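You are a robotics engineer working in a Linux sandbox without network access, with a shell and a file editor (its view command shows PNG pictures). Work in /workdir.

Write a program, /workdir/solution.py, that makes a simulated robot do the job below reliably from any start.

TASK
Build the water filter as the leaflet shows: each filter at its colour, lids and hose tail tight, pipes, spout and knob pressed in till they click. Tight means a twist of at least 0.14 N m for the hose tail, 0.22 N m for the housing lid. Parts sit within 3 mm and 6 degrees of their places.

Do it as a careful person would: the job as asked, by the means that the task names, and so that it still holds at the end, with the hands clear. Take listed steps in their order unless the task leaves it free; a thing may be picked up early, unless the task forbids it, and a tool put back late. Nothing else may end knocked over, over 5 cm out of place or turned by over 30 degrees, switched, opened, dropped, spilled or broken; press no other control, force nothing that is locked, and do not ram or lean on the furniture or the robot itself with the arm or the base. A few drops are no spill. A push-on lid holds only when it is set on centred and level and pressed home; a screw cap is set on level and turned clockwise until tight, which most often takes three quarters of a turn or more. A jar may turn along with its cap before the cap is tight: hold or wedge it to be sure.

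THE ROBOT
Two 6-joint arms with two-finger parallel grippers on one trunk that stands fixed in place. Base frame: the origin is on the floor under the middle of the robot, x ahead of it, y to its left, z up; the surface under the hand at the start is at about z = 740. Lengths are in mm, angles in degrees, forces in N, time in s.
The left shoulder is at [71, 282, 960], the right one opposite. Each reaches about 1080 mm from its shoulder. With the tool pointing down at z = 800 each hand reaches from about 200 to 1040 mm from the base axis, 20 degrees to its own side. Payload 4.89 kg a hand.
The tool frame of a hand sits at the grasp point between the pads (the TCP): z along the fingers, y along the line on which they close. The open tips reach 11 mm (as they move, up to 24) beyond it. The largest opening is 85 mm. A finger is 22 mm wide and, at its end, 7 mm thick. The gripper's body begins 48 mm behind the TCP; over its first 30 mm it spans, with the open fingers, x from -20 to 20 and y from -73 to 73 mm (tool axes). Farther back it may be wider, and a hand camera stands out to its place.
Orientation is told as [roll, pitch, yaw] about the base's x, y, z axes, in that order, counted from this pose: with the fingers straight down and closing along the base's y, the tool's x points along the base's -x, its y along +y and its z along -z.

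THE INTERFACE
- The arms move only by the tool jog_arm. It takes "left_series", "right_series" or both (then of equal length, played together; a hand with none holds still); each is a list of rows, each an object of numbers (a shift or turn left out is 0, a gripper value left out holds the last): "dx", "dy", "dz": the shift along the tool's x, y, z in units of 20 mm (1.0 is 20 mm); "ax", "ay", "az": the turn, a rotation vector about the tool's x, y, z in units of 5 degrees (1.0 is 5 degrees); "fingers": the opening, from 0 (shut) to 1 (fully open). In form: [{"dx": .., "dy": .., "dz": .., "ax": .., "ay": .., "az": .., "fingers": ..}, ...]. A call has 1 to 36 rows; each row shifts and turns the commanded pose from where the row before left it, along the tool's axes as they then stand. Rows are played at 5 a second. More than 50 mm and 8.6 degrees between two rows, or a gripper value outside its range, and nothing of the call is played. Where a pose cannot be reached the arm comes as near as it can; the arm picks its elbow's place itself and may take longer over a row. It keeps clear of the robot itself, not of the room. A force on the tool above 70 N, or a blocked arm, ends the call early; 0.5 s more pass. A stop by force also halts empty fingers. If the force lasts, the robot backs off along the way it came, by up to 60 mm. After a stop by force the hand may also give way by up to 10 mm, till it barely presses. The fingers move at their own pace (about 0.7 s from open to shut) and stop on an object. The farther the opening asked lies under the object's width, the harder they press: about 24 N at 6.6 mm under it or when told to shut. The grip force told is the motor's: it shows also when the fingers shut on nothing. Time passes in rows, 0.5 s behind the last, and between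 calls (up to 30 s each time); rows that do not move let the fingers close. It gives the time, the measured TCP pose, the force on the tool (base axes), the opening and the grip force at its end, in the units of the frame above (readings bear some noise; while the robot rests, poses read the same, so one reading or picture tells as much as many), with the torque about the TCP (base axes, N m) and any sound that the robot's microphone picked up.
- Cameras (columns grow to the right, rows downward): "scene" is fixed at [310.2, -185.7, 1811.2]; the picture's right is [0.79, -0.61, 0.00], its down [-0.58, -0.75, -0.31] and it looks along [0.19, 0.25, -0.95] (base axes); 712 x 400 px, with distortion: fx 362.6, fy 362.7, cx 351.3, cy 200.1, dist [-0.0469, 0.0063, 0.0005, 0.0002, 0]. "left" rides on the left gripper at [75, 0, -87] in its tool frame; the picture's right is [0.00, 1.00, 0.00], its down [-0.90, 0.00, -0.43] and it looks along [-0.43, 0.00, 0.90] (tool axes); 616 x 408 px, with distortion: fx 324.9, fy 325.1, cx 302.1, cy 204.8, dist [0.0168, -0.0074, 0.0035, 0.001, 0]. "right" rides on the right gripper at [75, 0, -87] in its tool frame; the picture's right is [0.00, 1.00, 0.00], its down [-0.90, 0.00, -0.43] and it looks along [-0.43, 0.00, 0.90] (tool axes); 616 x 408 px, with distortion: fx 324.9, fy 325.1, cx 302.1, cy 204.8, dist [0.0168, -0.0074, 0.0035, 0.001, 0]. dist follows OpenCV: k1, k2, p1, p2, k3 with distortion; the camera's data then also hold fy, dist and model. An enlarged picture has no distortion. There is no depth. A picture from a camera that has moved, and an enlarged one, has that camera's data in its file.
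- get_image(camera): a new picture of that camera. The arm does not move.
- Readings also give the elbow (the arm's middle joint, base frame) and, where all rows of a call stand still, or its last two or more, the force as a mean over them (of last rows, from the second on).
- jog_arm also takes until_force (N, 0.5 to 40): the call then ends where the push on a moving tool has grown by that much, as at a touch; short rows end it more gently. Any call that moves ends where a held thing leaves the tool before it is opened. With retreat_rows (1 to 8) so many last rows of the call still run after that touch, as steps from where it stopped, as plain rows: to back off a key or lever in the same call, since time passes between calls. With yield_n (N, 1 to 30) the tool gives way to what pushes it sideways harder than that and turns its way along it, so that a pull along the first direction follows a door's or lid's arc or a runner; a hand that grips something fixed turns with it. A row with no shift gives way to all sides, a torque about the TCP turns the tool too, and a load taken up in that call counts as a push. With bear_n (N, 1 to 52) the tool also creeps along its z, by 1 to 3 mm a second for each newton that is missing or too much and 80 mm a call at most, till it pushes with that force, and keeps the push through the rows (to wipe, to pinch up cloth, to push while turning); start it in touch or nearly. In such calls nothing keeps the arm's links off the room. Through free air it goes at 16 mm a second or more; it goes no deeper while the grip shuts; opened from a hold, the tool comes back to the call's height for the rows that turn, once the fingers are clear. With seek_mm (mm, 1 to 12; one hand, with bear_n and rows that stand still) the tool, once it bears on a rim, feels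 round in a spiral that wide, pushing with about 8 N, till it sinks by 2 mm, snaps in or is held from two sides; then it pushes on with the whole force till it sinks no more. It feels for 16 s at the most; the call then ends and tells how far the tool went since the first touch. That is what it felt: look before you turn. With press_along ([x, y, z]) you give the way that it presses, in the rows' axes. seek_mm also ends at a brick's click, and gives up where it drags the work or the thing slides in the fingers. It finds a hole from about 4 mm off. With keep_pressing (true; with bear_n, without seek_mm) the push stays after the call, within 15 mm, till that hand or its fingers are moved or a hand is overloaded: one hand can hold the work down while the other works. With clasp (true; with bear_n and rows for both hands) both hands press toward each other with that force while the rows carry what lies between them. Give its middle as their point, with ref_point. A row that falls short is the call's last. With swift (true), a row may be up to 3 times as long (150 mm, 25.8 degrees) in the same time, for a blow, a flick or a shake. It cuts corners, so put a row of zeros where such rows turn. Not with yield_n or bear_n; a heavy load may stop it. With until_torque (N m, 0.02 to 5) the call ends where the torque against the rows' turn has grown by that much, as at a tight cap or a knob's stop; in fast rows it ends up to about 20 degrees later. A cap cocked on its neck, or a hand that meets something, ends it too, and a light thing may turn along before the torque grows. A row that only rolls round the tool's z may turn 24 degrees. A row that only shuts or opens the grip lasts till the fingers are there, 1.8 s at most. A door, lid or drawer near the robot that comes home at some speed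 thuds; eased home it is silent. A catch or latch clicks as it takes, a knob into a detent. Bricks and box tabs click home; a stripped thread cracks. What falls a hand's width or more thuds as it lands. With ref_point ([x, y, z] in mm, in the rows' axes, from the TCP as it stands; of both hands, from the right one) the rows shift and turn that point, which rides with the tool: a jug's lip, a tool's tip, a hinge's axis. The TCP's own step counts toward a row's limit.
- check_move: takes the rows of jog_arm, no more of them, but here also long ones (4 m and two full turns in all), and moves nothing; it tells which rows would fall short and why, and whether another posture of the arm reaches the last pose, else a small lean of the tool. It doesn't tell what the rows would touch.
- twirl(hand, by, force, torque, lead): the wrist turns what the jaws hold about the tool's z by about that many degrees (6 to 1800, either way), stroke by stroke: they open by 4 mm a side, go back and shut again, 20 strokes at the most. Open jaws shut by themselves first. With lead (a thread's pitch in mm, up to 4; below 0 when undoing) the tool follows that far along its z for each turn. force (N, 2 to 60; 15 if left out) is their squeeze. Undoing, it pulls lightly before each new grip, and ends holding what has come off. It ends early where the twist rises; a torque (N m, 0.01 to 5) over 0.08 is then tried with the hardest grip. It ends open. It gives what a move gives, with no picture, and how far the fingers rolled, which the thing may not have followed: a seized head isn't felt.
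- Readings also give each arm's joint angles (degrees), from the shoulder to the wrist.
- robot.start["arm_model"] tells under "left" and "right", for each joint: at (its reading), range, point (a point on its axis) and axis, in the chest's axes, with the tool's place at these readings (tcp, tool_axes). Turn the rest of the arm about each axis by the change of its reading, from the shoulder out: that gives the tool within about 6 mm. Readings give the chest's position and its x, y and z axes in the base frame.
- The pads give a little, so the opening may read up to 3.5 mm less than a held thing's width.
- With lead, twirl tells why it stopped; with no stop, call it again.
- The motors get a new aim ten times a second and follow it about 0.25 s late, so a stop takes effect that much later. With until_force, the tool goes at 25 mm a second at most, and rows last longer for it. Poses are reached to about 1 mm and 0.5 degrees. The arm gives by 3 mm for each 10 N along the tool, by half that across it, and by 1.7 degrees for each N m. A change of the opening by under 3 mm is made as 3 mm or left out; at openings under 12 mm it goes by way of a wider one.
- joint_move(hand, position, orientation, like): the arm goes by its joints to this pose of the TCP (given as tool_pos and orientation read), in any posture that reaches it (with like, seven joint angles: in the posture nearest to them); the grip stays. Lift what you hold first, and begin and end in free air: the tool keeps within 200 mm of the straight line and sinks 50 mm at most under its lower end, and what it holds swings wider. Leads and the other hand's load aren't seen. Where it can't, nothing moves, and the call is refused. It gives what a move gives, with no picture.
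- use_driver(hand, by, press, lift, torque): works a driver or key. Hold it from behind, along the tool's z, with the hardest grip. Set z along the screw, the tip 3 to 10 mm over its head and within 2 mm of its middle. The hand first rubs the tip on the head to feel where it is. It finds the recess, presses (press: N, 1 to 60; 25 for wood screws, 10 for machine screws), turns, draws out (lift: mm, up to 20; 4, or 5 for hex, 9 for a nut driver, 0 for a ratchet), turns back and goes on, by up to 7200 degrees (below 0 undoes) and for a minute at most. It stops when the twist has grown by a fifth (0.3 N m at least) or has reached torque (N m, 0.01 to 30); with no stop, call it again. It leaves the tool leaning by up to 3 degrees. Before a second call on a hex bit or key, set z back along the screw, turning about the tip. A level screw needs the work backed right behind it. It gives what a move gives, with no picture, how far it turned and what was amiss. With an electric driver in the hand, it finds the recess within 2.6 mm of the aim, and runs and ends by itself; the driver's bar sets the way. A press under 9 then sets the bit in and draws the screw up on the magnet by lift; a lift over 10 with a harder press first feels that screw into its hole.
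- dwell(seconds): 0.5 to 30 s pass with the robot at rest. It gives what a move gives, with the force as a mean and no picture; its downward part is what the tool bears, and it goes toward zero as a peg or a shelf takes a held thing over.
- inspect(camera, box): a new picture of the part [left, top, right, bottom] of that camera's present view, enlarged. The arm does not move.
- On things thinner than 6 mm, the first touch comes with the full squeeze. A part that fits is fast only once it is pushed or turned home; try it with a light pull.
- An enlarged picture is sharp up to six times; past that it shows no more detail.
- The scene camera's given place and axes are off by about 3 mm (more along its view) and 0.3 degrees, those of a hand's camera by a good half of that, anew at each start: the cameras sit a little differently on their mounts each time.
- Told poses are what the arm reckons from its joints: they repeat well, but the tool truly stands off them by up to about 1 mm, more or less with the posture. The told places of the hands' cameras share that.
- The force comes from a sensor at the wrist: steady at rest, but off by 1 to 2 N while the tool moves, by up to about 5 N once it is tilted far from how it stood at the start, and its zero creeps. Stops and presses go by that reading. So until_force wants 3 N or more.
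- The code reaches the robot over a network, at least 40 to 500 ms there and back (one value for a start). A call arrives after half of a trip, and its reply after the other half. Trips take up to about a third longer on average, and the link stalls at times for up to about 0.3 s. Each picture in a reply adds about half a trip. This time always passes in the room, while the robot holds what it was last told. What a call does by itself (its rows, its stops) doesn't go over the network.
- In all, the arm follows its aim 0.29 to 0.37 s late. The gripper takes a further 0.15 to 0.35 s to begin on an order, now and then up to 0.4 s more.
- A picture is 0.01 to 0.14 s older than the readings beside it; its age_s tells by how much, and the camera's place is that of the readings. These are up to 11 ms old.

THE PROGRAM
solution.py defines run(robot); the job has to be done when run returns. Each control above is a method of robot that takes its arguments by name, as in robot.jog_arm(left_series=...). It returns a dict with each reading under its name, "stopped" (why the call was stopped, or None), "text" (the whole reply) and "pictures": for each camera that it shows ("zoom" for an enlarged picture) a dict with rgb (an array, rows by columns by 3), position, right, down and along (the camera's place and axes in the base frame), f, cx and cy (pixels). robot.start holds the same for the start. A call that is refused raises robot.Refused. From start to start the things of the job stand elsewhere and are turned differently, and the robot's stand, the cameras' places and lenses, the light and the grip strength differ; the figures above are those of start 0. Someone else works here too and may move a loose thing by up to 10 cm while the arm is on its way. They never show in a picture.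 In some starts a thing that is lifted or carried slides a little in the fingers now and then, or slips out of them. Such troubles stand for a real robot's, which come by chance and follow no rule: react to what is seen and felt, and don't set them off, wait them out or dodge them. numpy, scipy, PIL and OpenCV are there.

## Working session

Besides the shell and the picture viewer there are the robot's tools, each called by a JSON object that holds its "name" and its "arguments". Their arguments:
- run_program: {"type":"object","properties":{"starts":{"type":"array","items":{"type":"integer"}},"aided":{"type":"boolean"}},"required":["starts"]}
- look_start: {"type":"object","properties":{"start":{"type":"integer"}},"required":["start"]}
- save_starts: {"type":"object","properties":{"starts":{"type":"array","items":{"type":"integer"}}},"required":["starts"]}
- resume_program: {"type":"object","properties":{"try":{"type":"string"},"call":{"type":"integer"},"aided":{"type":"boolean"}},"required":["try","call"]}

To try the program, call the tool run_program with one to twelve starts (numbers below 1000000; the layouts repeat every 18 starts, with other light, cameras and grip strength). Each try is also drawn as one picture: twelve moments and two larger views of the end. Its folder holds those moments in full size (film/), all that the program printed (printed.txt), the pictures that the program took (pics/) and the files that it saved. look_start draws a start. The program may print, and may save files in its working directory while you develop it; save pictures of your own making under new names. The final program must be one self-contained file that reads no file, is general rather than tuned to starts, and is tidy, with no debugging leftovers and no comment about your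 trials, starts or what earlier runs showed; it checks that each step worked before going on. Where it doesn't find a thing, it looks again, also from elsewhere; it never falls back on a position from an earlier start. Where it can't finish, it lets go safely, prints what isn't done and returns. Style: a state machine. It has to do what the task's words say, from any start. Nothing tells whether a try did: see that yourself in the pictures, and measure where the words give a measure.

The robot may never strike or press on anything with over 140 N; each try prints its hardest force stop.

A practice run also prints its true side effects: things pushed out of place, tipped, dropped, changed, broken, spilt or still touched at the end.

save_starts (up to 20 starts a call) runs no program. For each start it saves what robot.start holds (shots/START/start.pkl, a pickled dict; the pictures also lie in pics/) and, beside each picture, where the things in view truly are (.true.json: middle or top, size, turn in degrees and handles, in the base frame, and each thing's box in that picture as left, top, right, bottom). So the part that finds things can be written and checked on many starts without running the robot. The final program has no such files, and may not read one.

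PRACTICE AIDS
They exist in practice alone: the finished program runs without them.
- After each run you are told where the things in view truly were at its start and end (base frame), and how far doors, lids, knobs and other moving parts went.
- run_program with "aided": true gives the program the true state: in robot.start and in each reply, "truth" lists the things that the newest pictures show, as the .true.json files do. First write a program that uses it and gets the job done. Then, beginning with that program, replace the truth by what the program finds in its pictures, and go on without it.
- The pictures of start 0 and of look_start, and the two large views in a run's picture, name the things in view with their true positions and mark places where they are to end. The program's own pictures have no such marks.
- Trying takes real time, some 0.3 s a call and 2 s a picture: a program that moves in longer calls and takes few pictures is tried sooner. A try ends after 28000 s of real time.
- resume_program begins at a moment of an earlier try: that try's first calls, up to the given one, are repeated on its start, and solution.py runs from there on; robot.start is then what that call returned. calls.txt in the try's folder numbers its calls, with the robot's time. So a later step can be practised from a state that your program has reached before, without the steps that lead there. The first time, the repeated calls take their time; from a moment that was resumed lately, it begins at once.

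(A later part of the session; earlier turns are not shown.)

```bash
cd /workdir; cat src/a_geom.py src/b_arm.py src/c_view.py src/d_fit.py
```

```text
import copy
import functools
import itertools
import math

import cv2
import numpy as np
from scipy import ndimage
from scipy.spatial.transform import Rotation

# ---------------------------------------------------------------- frames

EX, EY, EZ = np.eye(3)
DOWN = np.diag([-1.0, 1.0, -1.0])


def vec(*values):
    return np.array(values, float)


def unit(v):
    return v / np.linalg.norm(v)


def wrap(angle, period=360.0):
    return (angle + period / 2) % period - period / 2


def heading(v):
    return math.degrees(math.atan2(v[1], v[0]))


def bearing(angle):
    return vec(math.cos(math.radians(angle)), math.sin(math.radians(angle)), 0)


def rot(axis, angle=1.0):
    """Rotation matrix of the rotation vector axis * angle, in degrees."""
    return cv2.Rodrigues(np.radians(np.asarray(axis, float) * angle))[0]


def rotvec(R):
    return Rotation.from_matrix(R).as_rotvec(degrees=True)


def swing(a, b):
    """Rotation vector of the shortest turn from direction a to direction b."""
    normal = np.cross(a, b)
    size = np.linalg.norm(normal)
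    if size < 1e-9:
        return np.zeros(3) if a @ b > 0 else 180 * unit(np.cross(a, vec(0.6, 0.7, 0.3)))
    return normal / size * math.degrees(math.atan2(size, a @ b))


class Pose:
    """A rigid frame: origin p and axes R."""

    def __init__(self, p=(0, 0, 0), R=np.eye(3)):
        self.p, self.R = np.array(p, float), np.array(R, float)

    def __call__(self, points):
        return np.asarray(points, float) @ self.R.T + self.p

    def __mul__(self, other):
        return Pose(self(other.p), self.R @ other.R)

    def inv(self):
        return Pose(-self.R.T @ self.p, self.R.T)

    def moved(self, shift):
        return Pose(self.p + shift, self.R)

    def raised(self, dz):
        return self.moved(EZ * dz)

    def at_height(self, z):
        return self.raised(z - self.p[2])

    def backed(self, distance):
        return self.moved(-self.z * distance)

    def turned(self, angle):
        """Turned about the vertical through its origin."""
        return Pose(self.p, rot(EZ, angle) @ self.R)

    @property
    def z(self):
        return self.R[:, 2]

    @property
    def yaw(self):
        return heading(self.R[:, 0])

    @property
    def tilt(self):
        return math.degrees(math.acos(np.clip(self.R[2, 2], -1, 1)))


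def upright(p, yaw=0.0):
    return Pose(p, rot(EZ, yaw))


def about(point, R):
    """The turn R about a point."""
    return Pose(point - R @ point, R)


def tool_pose(p, yaw=0.0, pitch=0.0):
    return Pose(p, rot(EZ, yaw) @ rot(EY, pitch) @ DOWN)


def lean_and_yaw(R):
    """Splits a tool orientation into its lean from straight down and its yaw."""
    lean = swing(-EZ, R[:, 2])
    return lean, heading((rot(lean).T @ R @ DOWN)[:, 0])


# ---------------------------------------------------------------- arms

class Trouble(Exception):
    """A step did not work out."""


class Kinematics:
    """Closed-form model of one arm in its elbow-up posture."""

    def __init__(self, model, chest):
        point, axis = np.array(model['point']) + chest, np.array(model['axis'])
        across = axis[1]
        flat = lambda v: np.linalg.norm(v - across * (v @ across))
        self.origin = point[0]
        self.upper = flat(point[3] - point[1])
        self.fore = flat(point[4] - point[3])
        self.link = (point[6] - point[5]) @ unit(np.cross(across, EZ))
        self.offset = (point[5] - point[0]) @ across
        tcp = np.array(model['tcp']) + chest
        self.length = abs((tcp - point[5]) @ axis[6])

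    def solve(self, pose):
        """Wrist turn and joint centres for a tool pose; None where it is out of reach."""
        wrist = pose.p - self.length * pose.z
        d = wrist - self.origin
        radius = math.hypot(d[0], d[1])
        if radius < abs(self.offset) + 60:
            return None
        out = bearing(heading(d) - math.degrees(math.asin(self.offset / radius)))
        side = np.cross(EZ, out)
        link = np.cross(pose.z, side)
        if np.linalg.norm(link) < 0.35:
            return None
        link = unit(link)
        knee = wrist - self.link * link
        r, h = (knee - self.origin) @ out, knee[2] - self.origin[2]
        span = math.hypot(r, h)
        bend = (span ** 2 - self.upper ** 2 - self.fore ** 2) / (2 * self.upper * self.fore)
        if not math.cos(math.radians(155)) < bend < math.cos(math.radians(14)):
            return None
        rise = math.atan2(h, r) + math.acos((span ** 2 + self.upper ** 2 - self.fore ** 2) / (2 * span * self.upper))
        elbow = self.origin + self.upper * (math.cos(rise) * out + math.sin(rise) * EZ)
        ahead = -pose.R[:, 0]
        turn = math.degrees(math.atan2(np.cross(ahead, link) @ pose.z, ahead @ link))
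        inboard = side * self.offset
        return turn, np.array([self.origin + inboard, elbow + inboard, elbow, knee - inboard, knee, wrist])


# ---------------------------------------------------------------- pictures

MOUNT = Pose((75, 0, -86.6), rot(EY, -25.5) @ rot(EZ, 90))

# A cue is a mix of the logarithms of red, green and blue that is higher on a thing than around it.
CUES = {'blue': (-1, 0, 1), 'red': (1, -1, 0), 'yellow': (0, 1, -1), 'green': (-1, 1, 0),
        'dark': (-0.4, -0.4, -0.2), 'shade': (0, -0.2, -0.8), 'white': (-0.2, 0.2, 1)}


def sample(image, pixels):
    flat = np.asarray(pixels, np.float32).reshape(-1, 2)
    count = len(flat)
    grid = np.resize(flat, (count // 512 + 1, 512, 2))
    values = cv2.remap(image, grid, None, cv2.INTER_LINEAR, borderMode=cv2.BORDER_REPLICATE)
    return values.reshape((-1,) + image.shape[2:])[:count].reshape(np.shape(pixels)[:-1] + image.shape[2:])


def box_points(x, y, z):
    return np.array(list(itertools.product(x, y, z)), float)


def tip_reach(opening):
    """How far the finger tips stand beyond the tool point."""
    return math.sqrt(57.0 ** 2 - (opening / 2 - 5) ** 2) - 32.5


def finger_blocks(opening):
    half, tip = opening / 2, tip_reach(opening)
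    for side in (-1, 1):
        yield box_points((-11, 11), side * vec(half, half + 8), (tip, tip - 40))
        yield np.r_[box_points((-8, 8), side * vec(half, half + 14), (tip - 5,)),
                    box_points((-14, 14), side * vec(half - 3, half + 30), (tip - 42,))]
        yield np.r_[box_points((-20, 20), side * vec(half - 2, half + 30), (tip - 38,)),
                    box_points((-20, 20), side * vec(10, half + 36), (-55,))]


class View:
    """A picture of a hand's camera, with the place that it was taken from."""

    def __init__(self, picture, tool, mount=MOUNT, opening=85.0, white=np.zeros(3)):
        self.rgb = picture['rgb'].astype(np.float32)
        self.log = (np.log(self.rgb + 8) - white).astype(np.float32)
        self.size = self.rgb.shape[1::-1]
        self.tool, self.camera = tool, tool * mount
        self.f = vec(picture['f'], picture.get('fy', picture['f']))
        self.c = vec(picture['cx'], picture['cy'])
        self.dist = np.array(picture.get('dist', np.zeros(5)), float)
        self.hidden = self.fill([tool(block) for block in finger_blocks(opening)])

    def project(self, points):
        q = (np.asarray(points, float) - self.camera.p) @ self.camera.R
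        depth = np.maximum(q[..., 2], 1.0)
        x, y = np.clip(q[..., 0] / depth, -2, 2), np.clip(q[..., 1] / depth, -2, 2)
        k1, k2, p1, p2, k3 = self.dist
        r2 = x * x + y * y
        gain = 1 + r2 * (k1 + r2 * (k2 + r2 * k3))
        return np.stack([x * gain + 2 * p1 * x * y + p2 * (r2 + 2 * x * x),
                         y * gain + 2 * p2 * x * y + p1 * (r2 + 2 * y * y)], -1) * self.f + self.c

    def on_plane(self, pixels, z):
        matrix = np.array([[self.f[0], 0, self.c[0]], [0, self.f[1], self.c[1]], [0, 0, 1]])
        q = cv2.undistortPoints(np.array(pixels, float).reshape(-1, 1, 2), matrix, self.dist)[:, 0]
        rays = np.c_[q, np.ones(len(q))] @ self.camera.R.T
        return self.camera.p + rays * ((z - self.camera.p[2]) / np.minimum(rays[:, 2:], -1e-3))

    def scale(self, point):
        """Pixels to the millimetre at a point."""
        return self.f[0] / max((point - self.camera.p) @ self.camera.z, 1.0)

    def inside(self, pixels, margin=2):
        return np.all((pixels >= margin) & (pixels < np.array(self.size) - 1 - margin), -1)

    def shows(self, pixels):
        return self.inside(pixels) & (sample(self.hidden, pixels) == 0)

    def without(self, bodies, spared=0):
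        """The same view with these convex bodies blanked out, but for the pixels of a mask."""
        view = copy.copy(self)
        view.hidden = self.hidden | (self.fill(bodies) > spared)
        return view

    def fill(self, bodies):
        """Mask of the pixels that these convex bodies cover."""
        mask = np.zeros(self.size[::-1], np.uint8)
        for body in bodies:
            if ((body - self.camera.p) @ self.camera.z).max() < 10:
                continue
            corners = np.round(np.clip(self.project(body), -4000, 4000) * 4).astype(np.int32)
            cv2.fillConvexPoly(mask, cv2.convexHull(corners), 1, shift=2)
        return mask


# ---------------------------------------------------------------- fitting outlines

def circle(radius, z=0.0, count=48, centre=(0, 0)):
    a = np.linspace(0, 2 * np.pi, count, endpoint=False)
    return np.c_[centre[0] + radius * np.cos(a), centre[1] + radius * np.sin(a), np.full(count, float(z))]


def drum(*rings, centre=(0, 0)):
    """A convex body of revolution from (radius, height) pairs."""
    return np.vstack([circle(radius, z, centre=centre) for radius, z in rings])


def slab(x, y, z, corner):
    """A box with rounded upright edges."""
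    return np.vstack([circle(corner, h, 16, (a, b)) for h in z
                      for a in (x[0] + corner, x[1] - corner) for b in (y[0] + corner, y[1] - corner)])


def trace(corners, step, closed=True):
    """Evenly spaced points along a polygon, and its directions there."""
    if closed:
        corners = np.vstack([corners, corners[:1]])
    sides = np.diff(corners, axis=0)
    lengths = np.linalg.norm(sides, axis=1) + 1e-9
    ends = np.cumsum(lengths)
    at = np.arange(step / 2, ends[-1], step)
    index = np.searchsorted(ends, at)
    directions = sides[index] / lengths[index, None]
    return corners[index + 1] - directions * (ends[index] - at)[:, None], directions


class Solid:
    """The outline of a union of convex bodies."""

    def __init__(self, cue, *bodies, step=1.5):
        self.cue, self.bodies, self.step = cue, bodies, step

    def edges(self, eye):
        ahead = unit(self.bodies[0].mean(0) - eye)
        axes = rot(swing(EZ, ahead))
        flat = lambda p: ((p - eye) @ axes)[:, :2] / ((p - eye) @ ahead)[:, None] * 300
        rims = [b[cv2.convexHull(flat(b).astype(np.float32), returnPoints=False)[:, 0]] for b in self.bodies]
        found = []
        for rim in rims:
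            points, along = trace(rim, self.step)
            q, keep = flat(points), np.ones(len(points), bool)
            for other in rims:
                if other is not rim:
                    a = flat(other)
                    side = np.roll(a, -1, 0) - a
                    depth = side[:, 0] * (q[:, None, 1] - a[:, 1]) - side[:, 1] * (q[:, None, 0] - a[:, 0])
                    keep &= (depth / (np.linalg.norm(side, axis=1) + 1e-9)).min(1) < -0.3
            found.append(np.stack([points, along, points - rim.mean(0)])[:, keep])
        return np.concatenate(found, 1)


class Tube:
    """Both outlines of a bent rod."""

    def __init__(self, cue, line, radius, closed=False):
        self.cue, self.line, self.radius = cue, line, radius
        self.points, self.along = trace(line, 1.5, closed)
        ball = radius * 1.2 * np.r_[np.eye(3), -np.eye(3)]
        self.bodies = [np.r_[a + ball, b + ball] for a, b in zip(line, np.roll(line, -1, 0) if closed else line[1:])]

    def edges(self, eye):
        sight = self.points - eye
        out = np.cross(self.along, sight / np.linalg.norm(sight, axis=1, keepdims=True))
        size = np.linalg.norm(out, axis=1, keepdims=True)
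        out *= self.radius / np.maximum(size, 1e-6)
        return np.concatenate([np.stack([self.points + s * out, self.along, s * out])[:, size[:, 0] > 0.2]
                               for s in (-1, 1)], 1)


class Mark:
    """The border of a flat patch, seen only from the side that it faces."""

    def __init__(self, cue, corners, faces=1, step=1.0):
        self.cue, self.faces, self.bodies = cue, faces, []
        points, along = trace(corners, step)
        self.data = np.stack([points, along, points - corners.mean(0)])

    def edges(self, eye):
        return self.data[:, (eye[2] - self.data[0, :, 2]) * self.faces > 0]


class End(Mark):
    """The lower rim of an upright rod, as far as it is turned to the eye."""

    def edges(self, eye):
        return self.data[:, ((eye - self.data[0]) * self.data[2]).sum(1) > 0]


class Crest:
    """The outer skyline of a bend in a rod, for an eye in the plane of the bend."""

    def __init__(self, cue, line, radius):
        self.cue, self.radius = cue, radius
        self.points = trace(line, 0.5, False)[0]

    def edges(self, eye):
        sight = self.points - eye
        top = np.argmax(sight[:, 2] / np.linalg.norm(sight, axis=1))
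        up = unit(np.cross(sight[top], EY))
        a = np.linspace(-0.75, 0.75, 16)[:, None]
        out = self.radius * (np.cos(a) * up + np.sin(a) * EY)
        return np.stack([self.points[top] + out, np.cos(a) * EY - np.sin(a) * up, out])


def find_edges(view, pose, features, reach, masked=True):
    """Looks across a model's outline for the nearest strong edges, up to `reach` mm away.

    Gives the outline's points in the model's frame, the edges' pixels, their normals and their contrast."""
    eye = pose.inv()(view.camera.p)
    scale = view.scale(pose.p)
    span = max(reach * scale, 1.5)
    pitch = max(0.5, span / 20)
    steps = np.arange(-round(span / pitch) - 3, round(span / pitch) + 4) * pitch
    blur = max(0.8, span / 8, view.f[0] / 1200) / pitch
    found = [(np.zeros((0, 3)), np.zeros((0, 2)), np.zeros((0, 2)), np.zeros(0))]
    for feature in features:
        points, along, out = feature.edges(eye)
        if not len(points):
            continue
        pixels = view.project(pose(points))
        tangent = view.project(pose(points + 0.2 * along)) - pixels
        tangent /= np.linalg.norm(tangent, axis=1, keepdims=True) + 1e-9
        normal = tangent[:, ::-1] * (1, -1)
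        normal *= np.sign(((view.project(pose(points + 0.05 * out)) - pixels) * normal).sum(1))[:, None]
        seen = view.shows(pixels) if masked else view.inside(pixels)
        if not seen.any():
            continue
        points, pixels, tangent, normal = points[seen], pixels[seen], tangent[seen], normal[seen]
        lines = pixels[:, None] + normal[:, None] * steps[:, None]
        width = max(1.0, 0.35 * scale)
        profile = sum(sample(view.rgb, lines + k * width * tangent[:, None]) for k in (-1, 0, 1)) / 3 + 8
        fall = ndimage.gaussian_filter1d(profile, blur, axis=1, order=1, mode='nearest') * blur * -2.5
        level = ndimage.gaussian_filter1d(profile, blur, axis=1, mode='nearest')
        cue = np.broadcast_to(CUES[feature.cue], fall.shape) if feature.cue else \
            0.6 * fall / (np.linalg.norm(fall, axis=2, keepdims=True) + 1e-6)
        slope = (fall * cue / level).sum(2)
        peak = np.zeros_like(slope)
        peak[:, 1:-1] = (slope[:, 1:-1] >= slope[:, :-2]) & (slope[:, 1:-1] > slope[:, 2:])
        merit = peak * np.sqrt(np.maximum(slope, 0)) * np.exp(-0.5 * (steps / span) ** 2)
        row, best = np.arange(len(merit)), merit.argmax(1)
        # Only in linear light is the steepest point of a blurred edge the edge itself.
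        light = ndimage.gaussian_filter1d(profile ** 2.2, blur, axis=1, order=1, mode='nearest')
        plain = -(light * (cue / level ** 2.2)[row, best][:, None]).sum(2)
        near = np.abs(steps - steps[best, None]) <= 1.5 * blur * pitch
        top = np.where(near, plain, -9)[:, 1:-1].argmax(1) + 1
        a, b, c = (plain[row, top + k] for k in (-1, 0, 1))
        shift = steps[top] + pitch * np.clip((a - c) / (2 * (a - 2 * b + c) - 1e-9), -1, 1)
        found.append((points, pixels + normal * shift[:, None], normal, (slope * (merit > 0))[row, best]))
    return [np.concatenate(column) for column in zip(*found)]


def solve(errors, x, sigma, weights, tolerance):
    """Robust least squares for x, whose entries are expected within sigma of zero."""
    free = np.flatnonzero(sigma)
    x = x.copy()
    r = errors(x)
    slopes = np.column_stack([(errors(x + 0.01 * np.eye(len(x))[k]) - r) / 0.01 for k in free])
    prior = 1 / sigma[free] ** 2
    step = np.zeros(len(free))
    for width in tolerance * vec(3, 2, 1.4, 1, 1, 1):
        w = weights / (1 + ((r + slopes @ step) / width) ** 2) ** 2 / min(tolerance, 0.5) ** 2 / 4
        step = -np.linalg.solve((slopes.T * w) @ slopes + np.diag(prior), (slopes.T * w) @ r + prior * x[free])
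    x[free] += step
    return x


def trust(contrast):
    return np.clip(contrast / 0.12, 0, 1) ** 2


def fit(views, features, start, sigma, reaches, frame=None, masked=True, swell=0.3):
    """Moves a model onto its outline in the views.

    sigma tells how far it may shift (mm) and turn (degrees) in `frame`. Gives the pose and the
    share of the outline that was found. The whole outline may also look a little swollen or shrunk."""
    frame = frame or Pose(start.p)
    inner = frame.inv() * start
    place = lambda x: frame * Pose(x[:3], rot(x[3:6])) * inner
    x, sigma = np.zeros(7), vec(*sigma, swell)
    for reach in reaches:
        matches = [find_edges(view, place(x), features, reach, masked) for view in views]
        contrast = np.concatenate([m[3] for m in matches])
        if len(contrast) < 12:
            return start, 0.0

        def errors(x):
            pose = place(x)
            return np.concatenate([((v.project(pose(p)) - pixels) * normal).sum(1) / v.scale(start.p)
                                   for v, (p, pixels, normal, _) in zip(views, matches)]) + x[6]

        grain = 1 / max(v.scale(start.p) for v in views)
        weights = trust(contrast) * min(1, 70 * len(views) / len(contrast))
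        x = solve(errors, x, sigma, weights, max(reach / 3, grain / 2))
    return place(x), float(np.mean((np.abs(errors(x)) < 0.4 + 0.6 * grain) * np.clip(contrast / 0.06, 0, 1)))


class Pads:
    """The outline of the open pads, as the hand's own camera sees it."""

    cue = 'dark'

    def edges(self, eye):
        lines = [((-10.5, 42.6, 7), (-10.5, 42.6, -24), -EY), ((-8, 42.6, 11.3), (8, 42.6, 11.3), -EY),
                 ((11, 44, 8.45), (11, 48.5, 8.45), EZ)]
        return np.concatenate([np.stack([np.linspace(a, b, 14), np.tile(unit(vec(*b) - a), (14, 1)),
                                         np.tile(out, (14, 1))]) * (1, side, 1)
                               for a, b, out in lines for side in (-1, 1)], 1)


def find_mount(pictures):
    """The camera's true place on the gripper, from where it sees the open pads."""
    views = [View(picture, Pose()) for picture in pictures]
    pads, share = fit(views, [Pads()], Pose(), (2, 2, 2, 0.2, 0.2, 0.2), (6, 4, 3, 2, 1, 0.7), masked=False, swell=0)
    return pads.inv() * MOUNT, share
```

```bash
cd /workdir; cat src/e_base.py src/f_kinds.py src/h_room.py
```

```text
# ---------------------------------------------------------------- the base and its surroundings
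# The base's frame lies on its top face, in the middle pocket, with x away from the labels.

BOARD, TABLE, POCKET = -24.0, -34.0, -14.0
STATIONS = (85.0, 0.0, -85.0)
STUD, SHAFT, CUP_WELL, SPOUT_HOLE = (42.0, 142.0), (-32.0, 142.0), (-24.0, -150.0), (47.0, -150.0)
PIPE_HOLE = 47.0
RACK_HOLES = [(54.5, -241.0 - 46 * k, -21.0) for k in range(4)]
BOARD_AREA = (-222, 113), (-410, 388)


def rectangle(x, y, z=0.0):
    return box_points(x, y, (z,))[[0, 1, 3, 2]]


def label(y, inset=0.0):
    return rectangle((-46 + inset, -33 - inset), (y - 26 + inset, y + 26 - inset))


BASE_OUTLINE = [Solid('white', np.vstack([slab((-64.8 + k, 64.8 - k), (-187.5 + k, 167.5 - k), z, 10 - k) for k, z in
                                          ((2.3, (0, BOARD)), (0.7, (-0.7,)), (0, (-2.3, BOARD + 2.3)))]), step=3),
                Mark('dark', circle(7.3, centre=SPOUT_HOLE))]
BASE_OUTLINE += [Mark('shade', label(y), step=1.5) for y in STATIONS]
BASE_OUTLINE += [Mark('dark', circle(5.85, centre=(PIPE_HOLE, y))) for y in STATIONS]


def spot_base(view, height):
    """Searches a view for the white slab with its three labels. Gives its pose and how well it fits."""
    pitch, half = 4.0, 52
    cells = np.mgrid[-half:half + 1, -half:half + 1].transpose(1, 2, 0) * pitch
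    ground = np.dstack([*(np.mgrid[-100:180, -180:180] * pitch), np.zeros((280, 360))]) + (*view.camera.p[:2], height)
    pixels = view.project(ground)
    seen, blue = view.shows(pixels), sample(view.log[..., 2], pixels)
    image = np.where(seen, blue, np.median(blue[seen])).astype(np.float32)
    guesses = []
    for yaw in range(-180, 180, 4):
        x, y = (cells @ rot(EZ, yaw)[:2, :2]).transpose(2, 0, 1)
        face = (abs(x) < 65) & (abs(y + 10) < 177)
        marks = (abs(x + 39.5) < 7) & (abs(wrap(y, 85)) < 26) & (abs(y) < 120)
        border = (abs(x) < 85) & (abs(y + 10) < 197) & ~face
        template = (face & ~marks) / (face & ~marks).sum() - 0.5 * marks / marks.sum() - 0.5 * border / border.sum()
        _, score, _, (column, row) = cv2.minMaxLoc(cv2.filter2D(image, -1, template.astype(np.float32)))
        guesses.append((score, yaw, ground[row, column]))
    guesses.sort(key=lambda guess: -guess[0])
    fits = [fit([view], BASE_OUTLINE, upright(p, yaw), (10, 10, 8, 0, 0, 4), (14, 8, 5, 3, 2, 1.5))
            for _, yaw, p in guesses[:3]]
    return max(fits, key=lambda found: found[1])


def base_white(view, base):
    """The colour that the camera gives to the base's white top."""
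    spots = base([(x, y, 0) for x in (-25, 32, 57) for y in range(-115, 125, 8)])
    return np.log(np.median(sample(view.rgb, view.project(spots)), 0) + 8)



# ---------------------------------------------------------------- the parts
# A part's frame lies at the bottom of its axis as it is to stand in the filter, with z up.
# A way to hold a part is a spin of the tool about that axis and a lean of the tool away from it.

LEANS = (0, *(sign * lean for lean in (10, 20, 30, 45, 55, 70, 90, 110, 135, 160) for sign in (1, -1)))


class Kind:
    """What is known beforehand about a sort of part."""

    symmetry = 15                               # it looks the same after a turn by this angle
    entry = 14.0                                # how far above its seat it first meets the rest
    proud = 3.5                                 # how far above its seat it may stop before it is made fast
    slack = 3.0                                 # how far above its seat it may seem to be in the end
    drop = 0.0                                  # how far above its seat it is let go
    lift = 30.0                                 # how far it is lifted before it is carried off
    spins = range(0, 360, 15)                   # spins of the tool with which it can be held
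    leans = (0, 10, -10, 20, -20, 30, -30)      # leans of the tool with which it can be seated
    lying = None                                # height and tilt of its frame when it lies on its side
    waist = None                                # least lean, height and width of a better hold from the side
    flips = False                               # it can rest upside down
    torque, lead = None, None                   # twist with which it is screwed on, and its thread's pitch
    clicks = False                              # it is pressed in
    vantage = None                              # where, from its seat, the lower end of a tube shows against the board
    contrast = 0.45                             # the least share of its outline that shows where it is seated

    def __init__(self, name, colour, outline, rods, hold, width, bite, **traits):
        """rods: the cylinders (end, end, radius) that bound it. The jaws take it at the point `hold`,
        where it is `width` wide, and their tips reach `bite` beyond."""
        self.name, self.colour, self.outline, self.silhouette = name, colour, outline, outline[0]
        self.rods, self.hold, self.width, self.bite = rods, vec(*hold), width, bite
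        self.in_hand = outline
        self.__dict__.update(traits)
        self.seating = list(itertools.product(self.spins, self.leans))
        self.bodies = [body for feature in outline for body in feature.bodies]
        self.skin = np.vstack([Pose(point, rot(swing(EZ, unit(b - a))))(circle(radius, 0, 8 if radius > 6 else 3))
                               for a, b, radius in rods
                               for point in np.linspace(a, b, int(np.linalg.norm(b - a) / 20) + 2)])
        corners = np.vstack(self.bodies)
        self.middle = (corners.min(0) + corners.max(0)) / 2
        self.height, self.radius = corners[:, 2].max(), np.ptp(corners[:, 0]) / 2
        self.size = math.hypot(self.height, 2 * self.radius)

    def handling(self):
        """All the ways to hold it."""
        return itertools.product(self.spins, LEANS)

    def grasp(self, spin, lean):
        """The tool's pose in the part's frame, and the part's width between the jaws."""
        hold, width, bite = self.hold, self.width, self.bite
        if self.waist and abs(lean) >= self.waist[0]:
            hold, width, bite = EZ * self.waist[1], self.waist[2], min(9, self.waist[2] / 2)
        elif abs(lean) > 40:
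            bite = min(bite, hold[2] / 3.5, 12)
        return Pose(R=rot(EZ, spin)) * tool_pose(hold, 0, lean).backed(tip_reach(width) - bite), width

    def rests(self):
        """The ways in which it can lie on a level face, with its middle over the origin."""
        poses = [upright((0, 0, 0), yaw) for yaw in range(0, 90 if self.symmetry == 90 else 1, 15)]
        if self.lying:
            poses += [upright(EZ * self.lying[0], yaw) * Pose(R=rot(EY, self.lying[1])) for yaw in range(0, 360, 15)]
        if self.flips:
            poses.append(Pose(EZ * self.height, rot(EY, 180)))
        return [pose.moved(pose(self.middle) * (-1, -1, 0)) for pose in poses]


class BentTube(Kind):
    """A tube bent into a J, with its hook towards -x. It is seated by its bend; a fallen one is taken at any site."""

    spins, symmetry, clicks, proud, lift = (0,), 360, True, 6.0, 52.0

    def __init__(self, name, span, top, drop, bends, radius, lean, vantage):
        a, (first, second) = np.linspace(0, np.pi / 2, 7), bends
        line = np.vstack([[(0, 0, 0)], np.c_[first * (np.cos(a) - 1), 0 * a, top + first * (np.sin(a) - 1)],
                          np.c_[second * (1 - np.sin(a)) - span, 0 * a, top + second * (np.cos(a) - 1)],
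                          [(-span, 0, top - drop)]])
        knots, bend = line[[0, 1, 4, 7, 8, 11, 14, 15]], np.mean(bends)
        ends = [End('white', circle(radius - 1.2), step=0.3), Crest('dark', line[1:8], radius)]
        super().__init__(name, 'rod', [Tube(None, line, radius)], [(a, b, radius) for a, b in zip(knots, knots[1:])],
                         (-0.5 * bend, 0, top - 0.4 * bend), 2 * radius, 9,
                         leans=(lean,), lying=(radius, 90), in_hand=ends, vantage=vec(*vantage))
        self.hook = Tube(None, line[4:], radius)
        self.sites = [Pose(EZ * z) for z in range(20, top - first - 10, 25)]
        self.sites += [Pose(line[7:9].mean(0), rot(EY, 90)), Pose(line[-2:].mean(0))]

    def handling(self):
        itself, fingers = Room(Pose(), self.rods), gripper_spheres(round(self.width + 14))
        return [way for way in itertools.product(Kind.spins, (90, -90, 75, -75, 105, -105), self.sites)
                if itself.gaps(placed(self.grasp(*way)[0], fingers))[1] > 1]

    def grasp(self, spin, lean, site=None):
        if not site:
            return super().grasp(spin, lean)
        bite = self.width / 2 - 0.5 - 11 * abs(math.cos(math.radians(lean)))
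        tool = tool_pose((0, 0, 0), spin, lean).backed(tip_reach(self.width) - bite)
        return site * tool, self.width


def stack(*cylinders):
    return [(EZ * bottom, EZ * top, radius) for radius, bottom, top in cylinders]


def cartridge(name, colour, cue):
    outline = [Solid(cue, drum((20, 0), (20, 82), (20.3, 82), (20.3, 94.5), (19, 96))), Mark('dark', circle(5, 96))]
    return Kind(name, colour, outline, stack((20.3, 0, 96)), (0, 0, 88), 40.5, 8,
                lying=(20.3, 90), waist=(55, 55, 40), entry=86.0, drop=7.5)


FOOT = slab((-19.7, 19.7), (-19.7, 19.7), (0, 14), 4)
HOUSING = Kind('housing', 'clear',
               [Solid('blue', FOOT, drum((24.2, 14), (24.2, 85.5)), drum((28, 85.5), (28, 89)),
                      drum((23.7, 89), (23.7, 104)), step=2.5), Solid('blue', FOOT, step=0.8)],
               stack((26.3, 0, 14), (24.2, 14, 104), (28, 85.5, 89)), (0, 0, 87), 55.6, 16,
               lying=(23.5, 87), waist=(55, 55, 48.2), symmetry=90, contrast=0.15, slack=8.0)
FILTERS = [cartridge('sediment filter', 'yellow', 'yellow'), cartridge('carbon filter', 'black', 'dark'),
           cartridge('mineral filter', 'green', 'green')]
LID = Kind('lid', 'blue',
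           [Solid('blue', drum((28.8, 0), (28.8, 22), (26.3, 24.5)), drum((8.2, 24), (8.2, 35.5))),
            Mark(None, circle(8.2, 35.5), step=0.7), Mark('dark', circle(24.5), faces=-1)],
           stack((28.8, 0, 24.5), (8.2, 24, 36)), (0, 0, 14), 57.4, 7,
           lying=(28.8, 90), flips=True, leans=(0,), entry=21.0, proud=11.0, torque=0.3, lead=3)
KNOB = Kind('knob', 'red',
            [Solid('red', drum((14.9, 0), (14.9, 16.5), (11.8, 19.5)), step=0.8), Mark('dark', circle(4.5), faces=-1)],
            stack((14.9, 0, 19.5)), (0, 0, 10), 29.5, 6,
            lying=(14.9, 90), flips=True, leans=(0, 10, -10), entry=12.0, proud=6.0, clicks=True)
TAIL = Kind('hose tail', 'yellow',
            [Solid('yellow', drum((12.8, 0), (12.8, 13.3)), drum((4.85, 13), (4.85, 30), (3.8, 35)), step=0.8)],
            stack((12.8, 0, 13.3), (4.85, 13, 35)), (0, 0, 9), 25.6, 6,
            lying=(12.8, 90), waist=(90, 26, 9.7), leans=(0,), entry=11.0, proud=7.0, torque=0.2, lead=2)
CUP = Kind('drip cup', 'grey', [Mark('blue', circle(26, 25.5)), Solid(None, drum((26, 0), (26, 25.5)), step=4)],
           stack((26, 0, 26)), (0, 0, 21), 51.7, 5, lying=(26, 90), leans=(0, 10, -10), contrast=0.12)
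SEAL = Kind('seal', 'orange', [Tube('red', circle(26.5, 1.75, 32), 1.75, True)], stack((28.3, 0, 3.5)),
            (0, -25.3, 1.75), 5.2, 1.75, leans=(0,), drop=25.5, contrast=0.35, slack=4.3)
PIPE = BentTube('link pipe', 47, 159, 37, (16, 16), 4, -20, (0, -42, 72))
SPOUT = BentTube('spout', 70, 185, 43.5, (31, 23), 5.3, -32, (0, 0, 66))
TUBES = PIPE, SPOUT


# ---------------------------------------------------------------- keeping clear

FAR = 3000
FURNITURE = np.array([((-255, FAR), (-FAR, FAR), (-FAR, TABLE)), (*BOARD_AREA, (TABLE, BOARD)),
                      ((-FAR, FAR), (-FAR, -611), (-FAR, FAR)), ((-FAR, FAR), (640, FAR), (TABLE, 90)),
                      *(np.c_[body.min(0), body.max(0)] for body in (BASE_BODY, RACK_BODY))], float)
LEAFLET = np.array([((138, FAR), (-400, y), (TABLE, 316)) for y in (200, 340)], float)    # surely, and perhaps
FITTINGS = [(vec(*site, BOARD), vec(*site, RAIL_TOP - 1), 38) for site in RAIL_SITES]
FITTINGS += [(vec(*site, 0), vec(*site, 12), 6) for site in (STUD, SHAFT)]


def beads(a, b, radius, count):
    return np.c_[np.linspace(a, b, count), np.full(count, float(radius))]


def placed(pose, spheres):
    return np.c_[pose(spheres[:, :3]), spheres[:, 3]]


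@functools.lru_cache(None)
def gripper_spheres(opening):
    """Spheres (x, y, z, radius) in the tool's frame that bound the gripper and its camera."""
    half, tip = opening / 2, tip_reach(opening)
    finger = np.vstack([*(beads((x, half + 4, tip - 4), (x, half + 4, tip - 39), 4, 6) for x in (-7, 0, 7)),
                        *(beads((-11, y, tip), (11, y, tip), 0, 5) for y in (half, half + 7)),
                        [(0, half + 7, tip - 16, 6), (0, half + 10, tip - 27, 9), (0, half + 15, tip - 38, 11)],
                        *(beads((x, half + 22.5, tip - 51), (x, 58, -80), 9, 4) for x in (-6, 6)),
                        *(beads((x, half + 8, tip - 46), (x, 13, -77), 8, 4) for x in (-12, 12))])
    return np.vstack([finger, finger * (1, -1, 1, 1), beads((0, -18, -68), (0, 18, -68), 20, 3),
                      beads((-38, 0, -92), (52, 0, -95), 20, 5), beads((0, 0, -108), (0, 0, -215), 46, 5),
                      *(beads((x, -12, -99), (x, 12, -99), 19, 2) for x in (72, 86))])


def arm_spheres(joints, tool):
    shoulder, upper, elbow, fore, knee, wrist = joints
    return np.vstack([beads(shoulder, upper, 68, 7), beads(elbow, fore, 54, 9), beads(fore + 22 * unit(fore - knee), knee, 54, 5),
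                      beads(knee + 22 * unit(knee - wrist), wrist, 54, 4), [(*(wrist - 22 * tool.z), 54)]])


def box_distance(points, boxes):
    over = np.abs(points[:, None] - np.mean(boxes, 2)) - np.diff(boxes)[..., 0] / 2
    return np.linalg.norm(np.maximum(over, 0), axis=2) + np.minimum(over.max(2), 0)


class Part:
    """A part and where it is."""

    def __init__(self, kind, pose):
        self.kind, self.pose = kind, pose

    @property
    def middle(self):
        return self.pose(self.kind.middle)

    @property
    def bodies(self):
        return [self.pose(body) for body in self.kind.bodies]

    @property
    def spheres(self):
        return np.c_[self.pose(self.kind.skin), np.full(len(self.kind.skin), 5.0)]

    @property
    def rods(self):
        return [(self.pose(a), self.pose(b), radius) for a, b, radius in self.kind.rods]


class Room:
    """Everything that a hand has to keep clear of."""

    def __init__(self, base, rods):
        self.base, self.to_base = base, base.inv()
        rods = FITTINGS + [(self.to_base(a), self.to_base(b), radius) for a, b, radius in rods]
        a, b, self.radius = (np.array(column) for column in zip(*rods))
        self.centre, self.half = (a + b) / 2, np.linalg.norm(b - a, axis=1) / 2
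        self.axis = (b - a) / self.half[:, None] / 2

    def gaps(self, spheres):
        """The least distance of the spheres from anything, from the parts, and from where the leaflet may stand."""
        points, size = self.to_base(spheres[:, :3]), spheres[:, 3:]
        along = points @ self.axis.T - (self.centre * self.axis).sum(1)
        square = (points ** 2).sum(1)[:, None] - 2 * points @ self.centre.T + (self.centre ** 2).sum(1)
        out, past = np.sqrt(np.maximum(square - along ** 2, 0)) - self.radius, np.abs(along) - self.half
        rods = np.hypot(np.maximum(out, 0), np.maximum(past, 0)) + np.minimum(np.maximum(out, past), 0) - size
        surely, perhaps = (box_distance(points - np.outer(points[:, 2], EX) / 4, LEAFLET) - size).min(0)
        return (min(rods.min(), surely, (box_distance(points, FURNITURE) - size).min()),
                rods[:, len(FITTINGS):].min(initial=FAR), perhaps)
```

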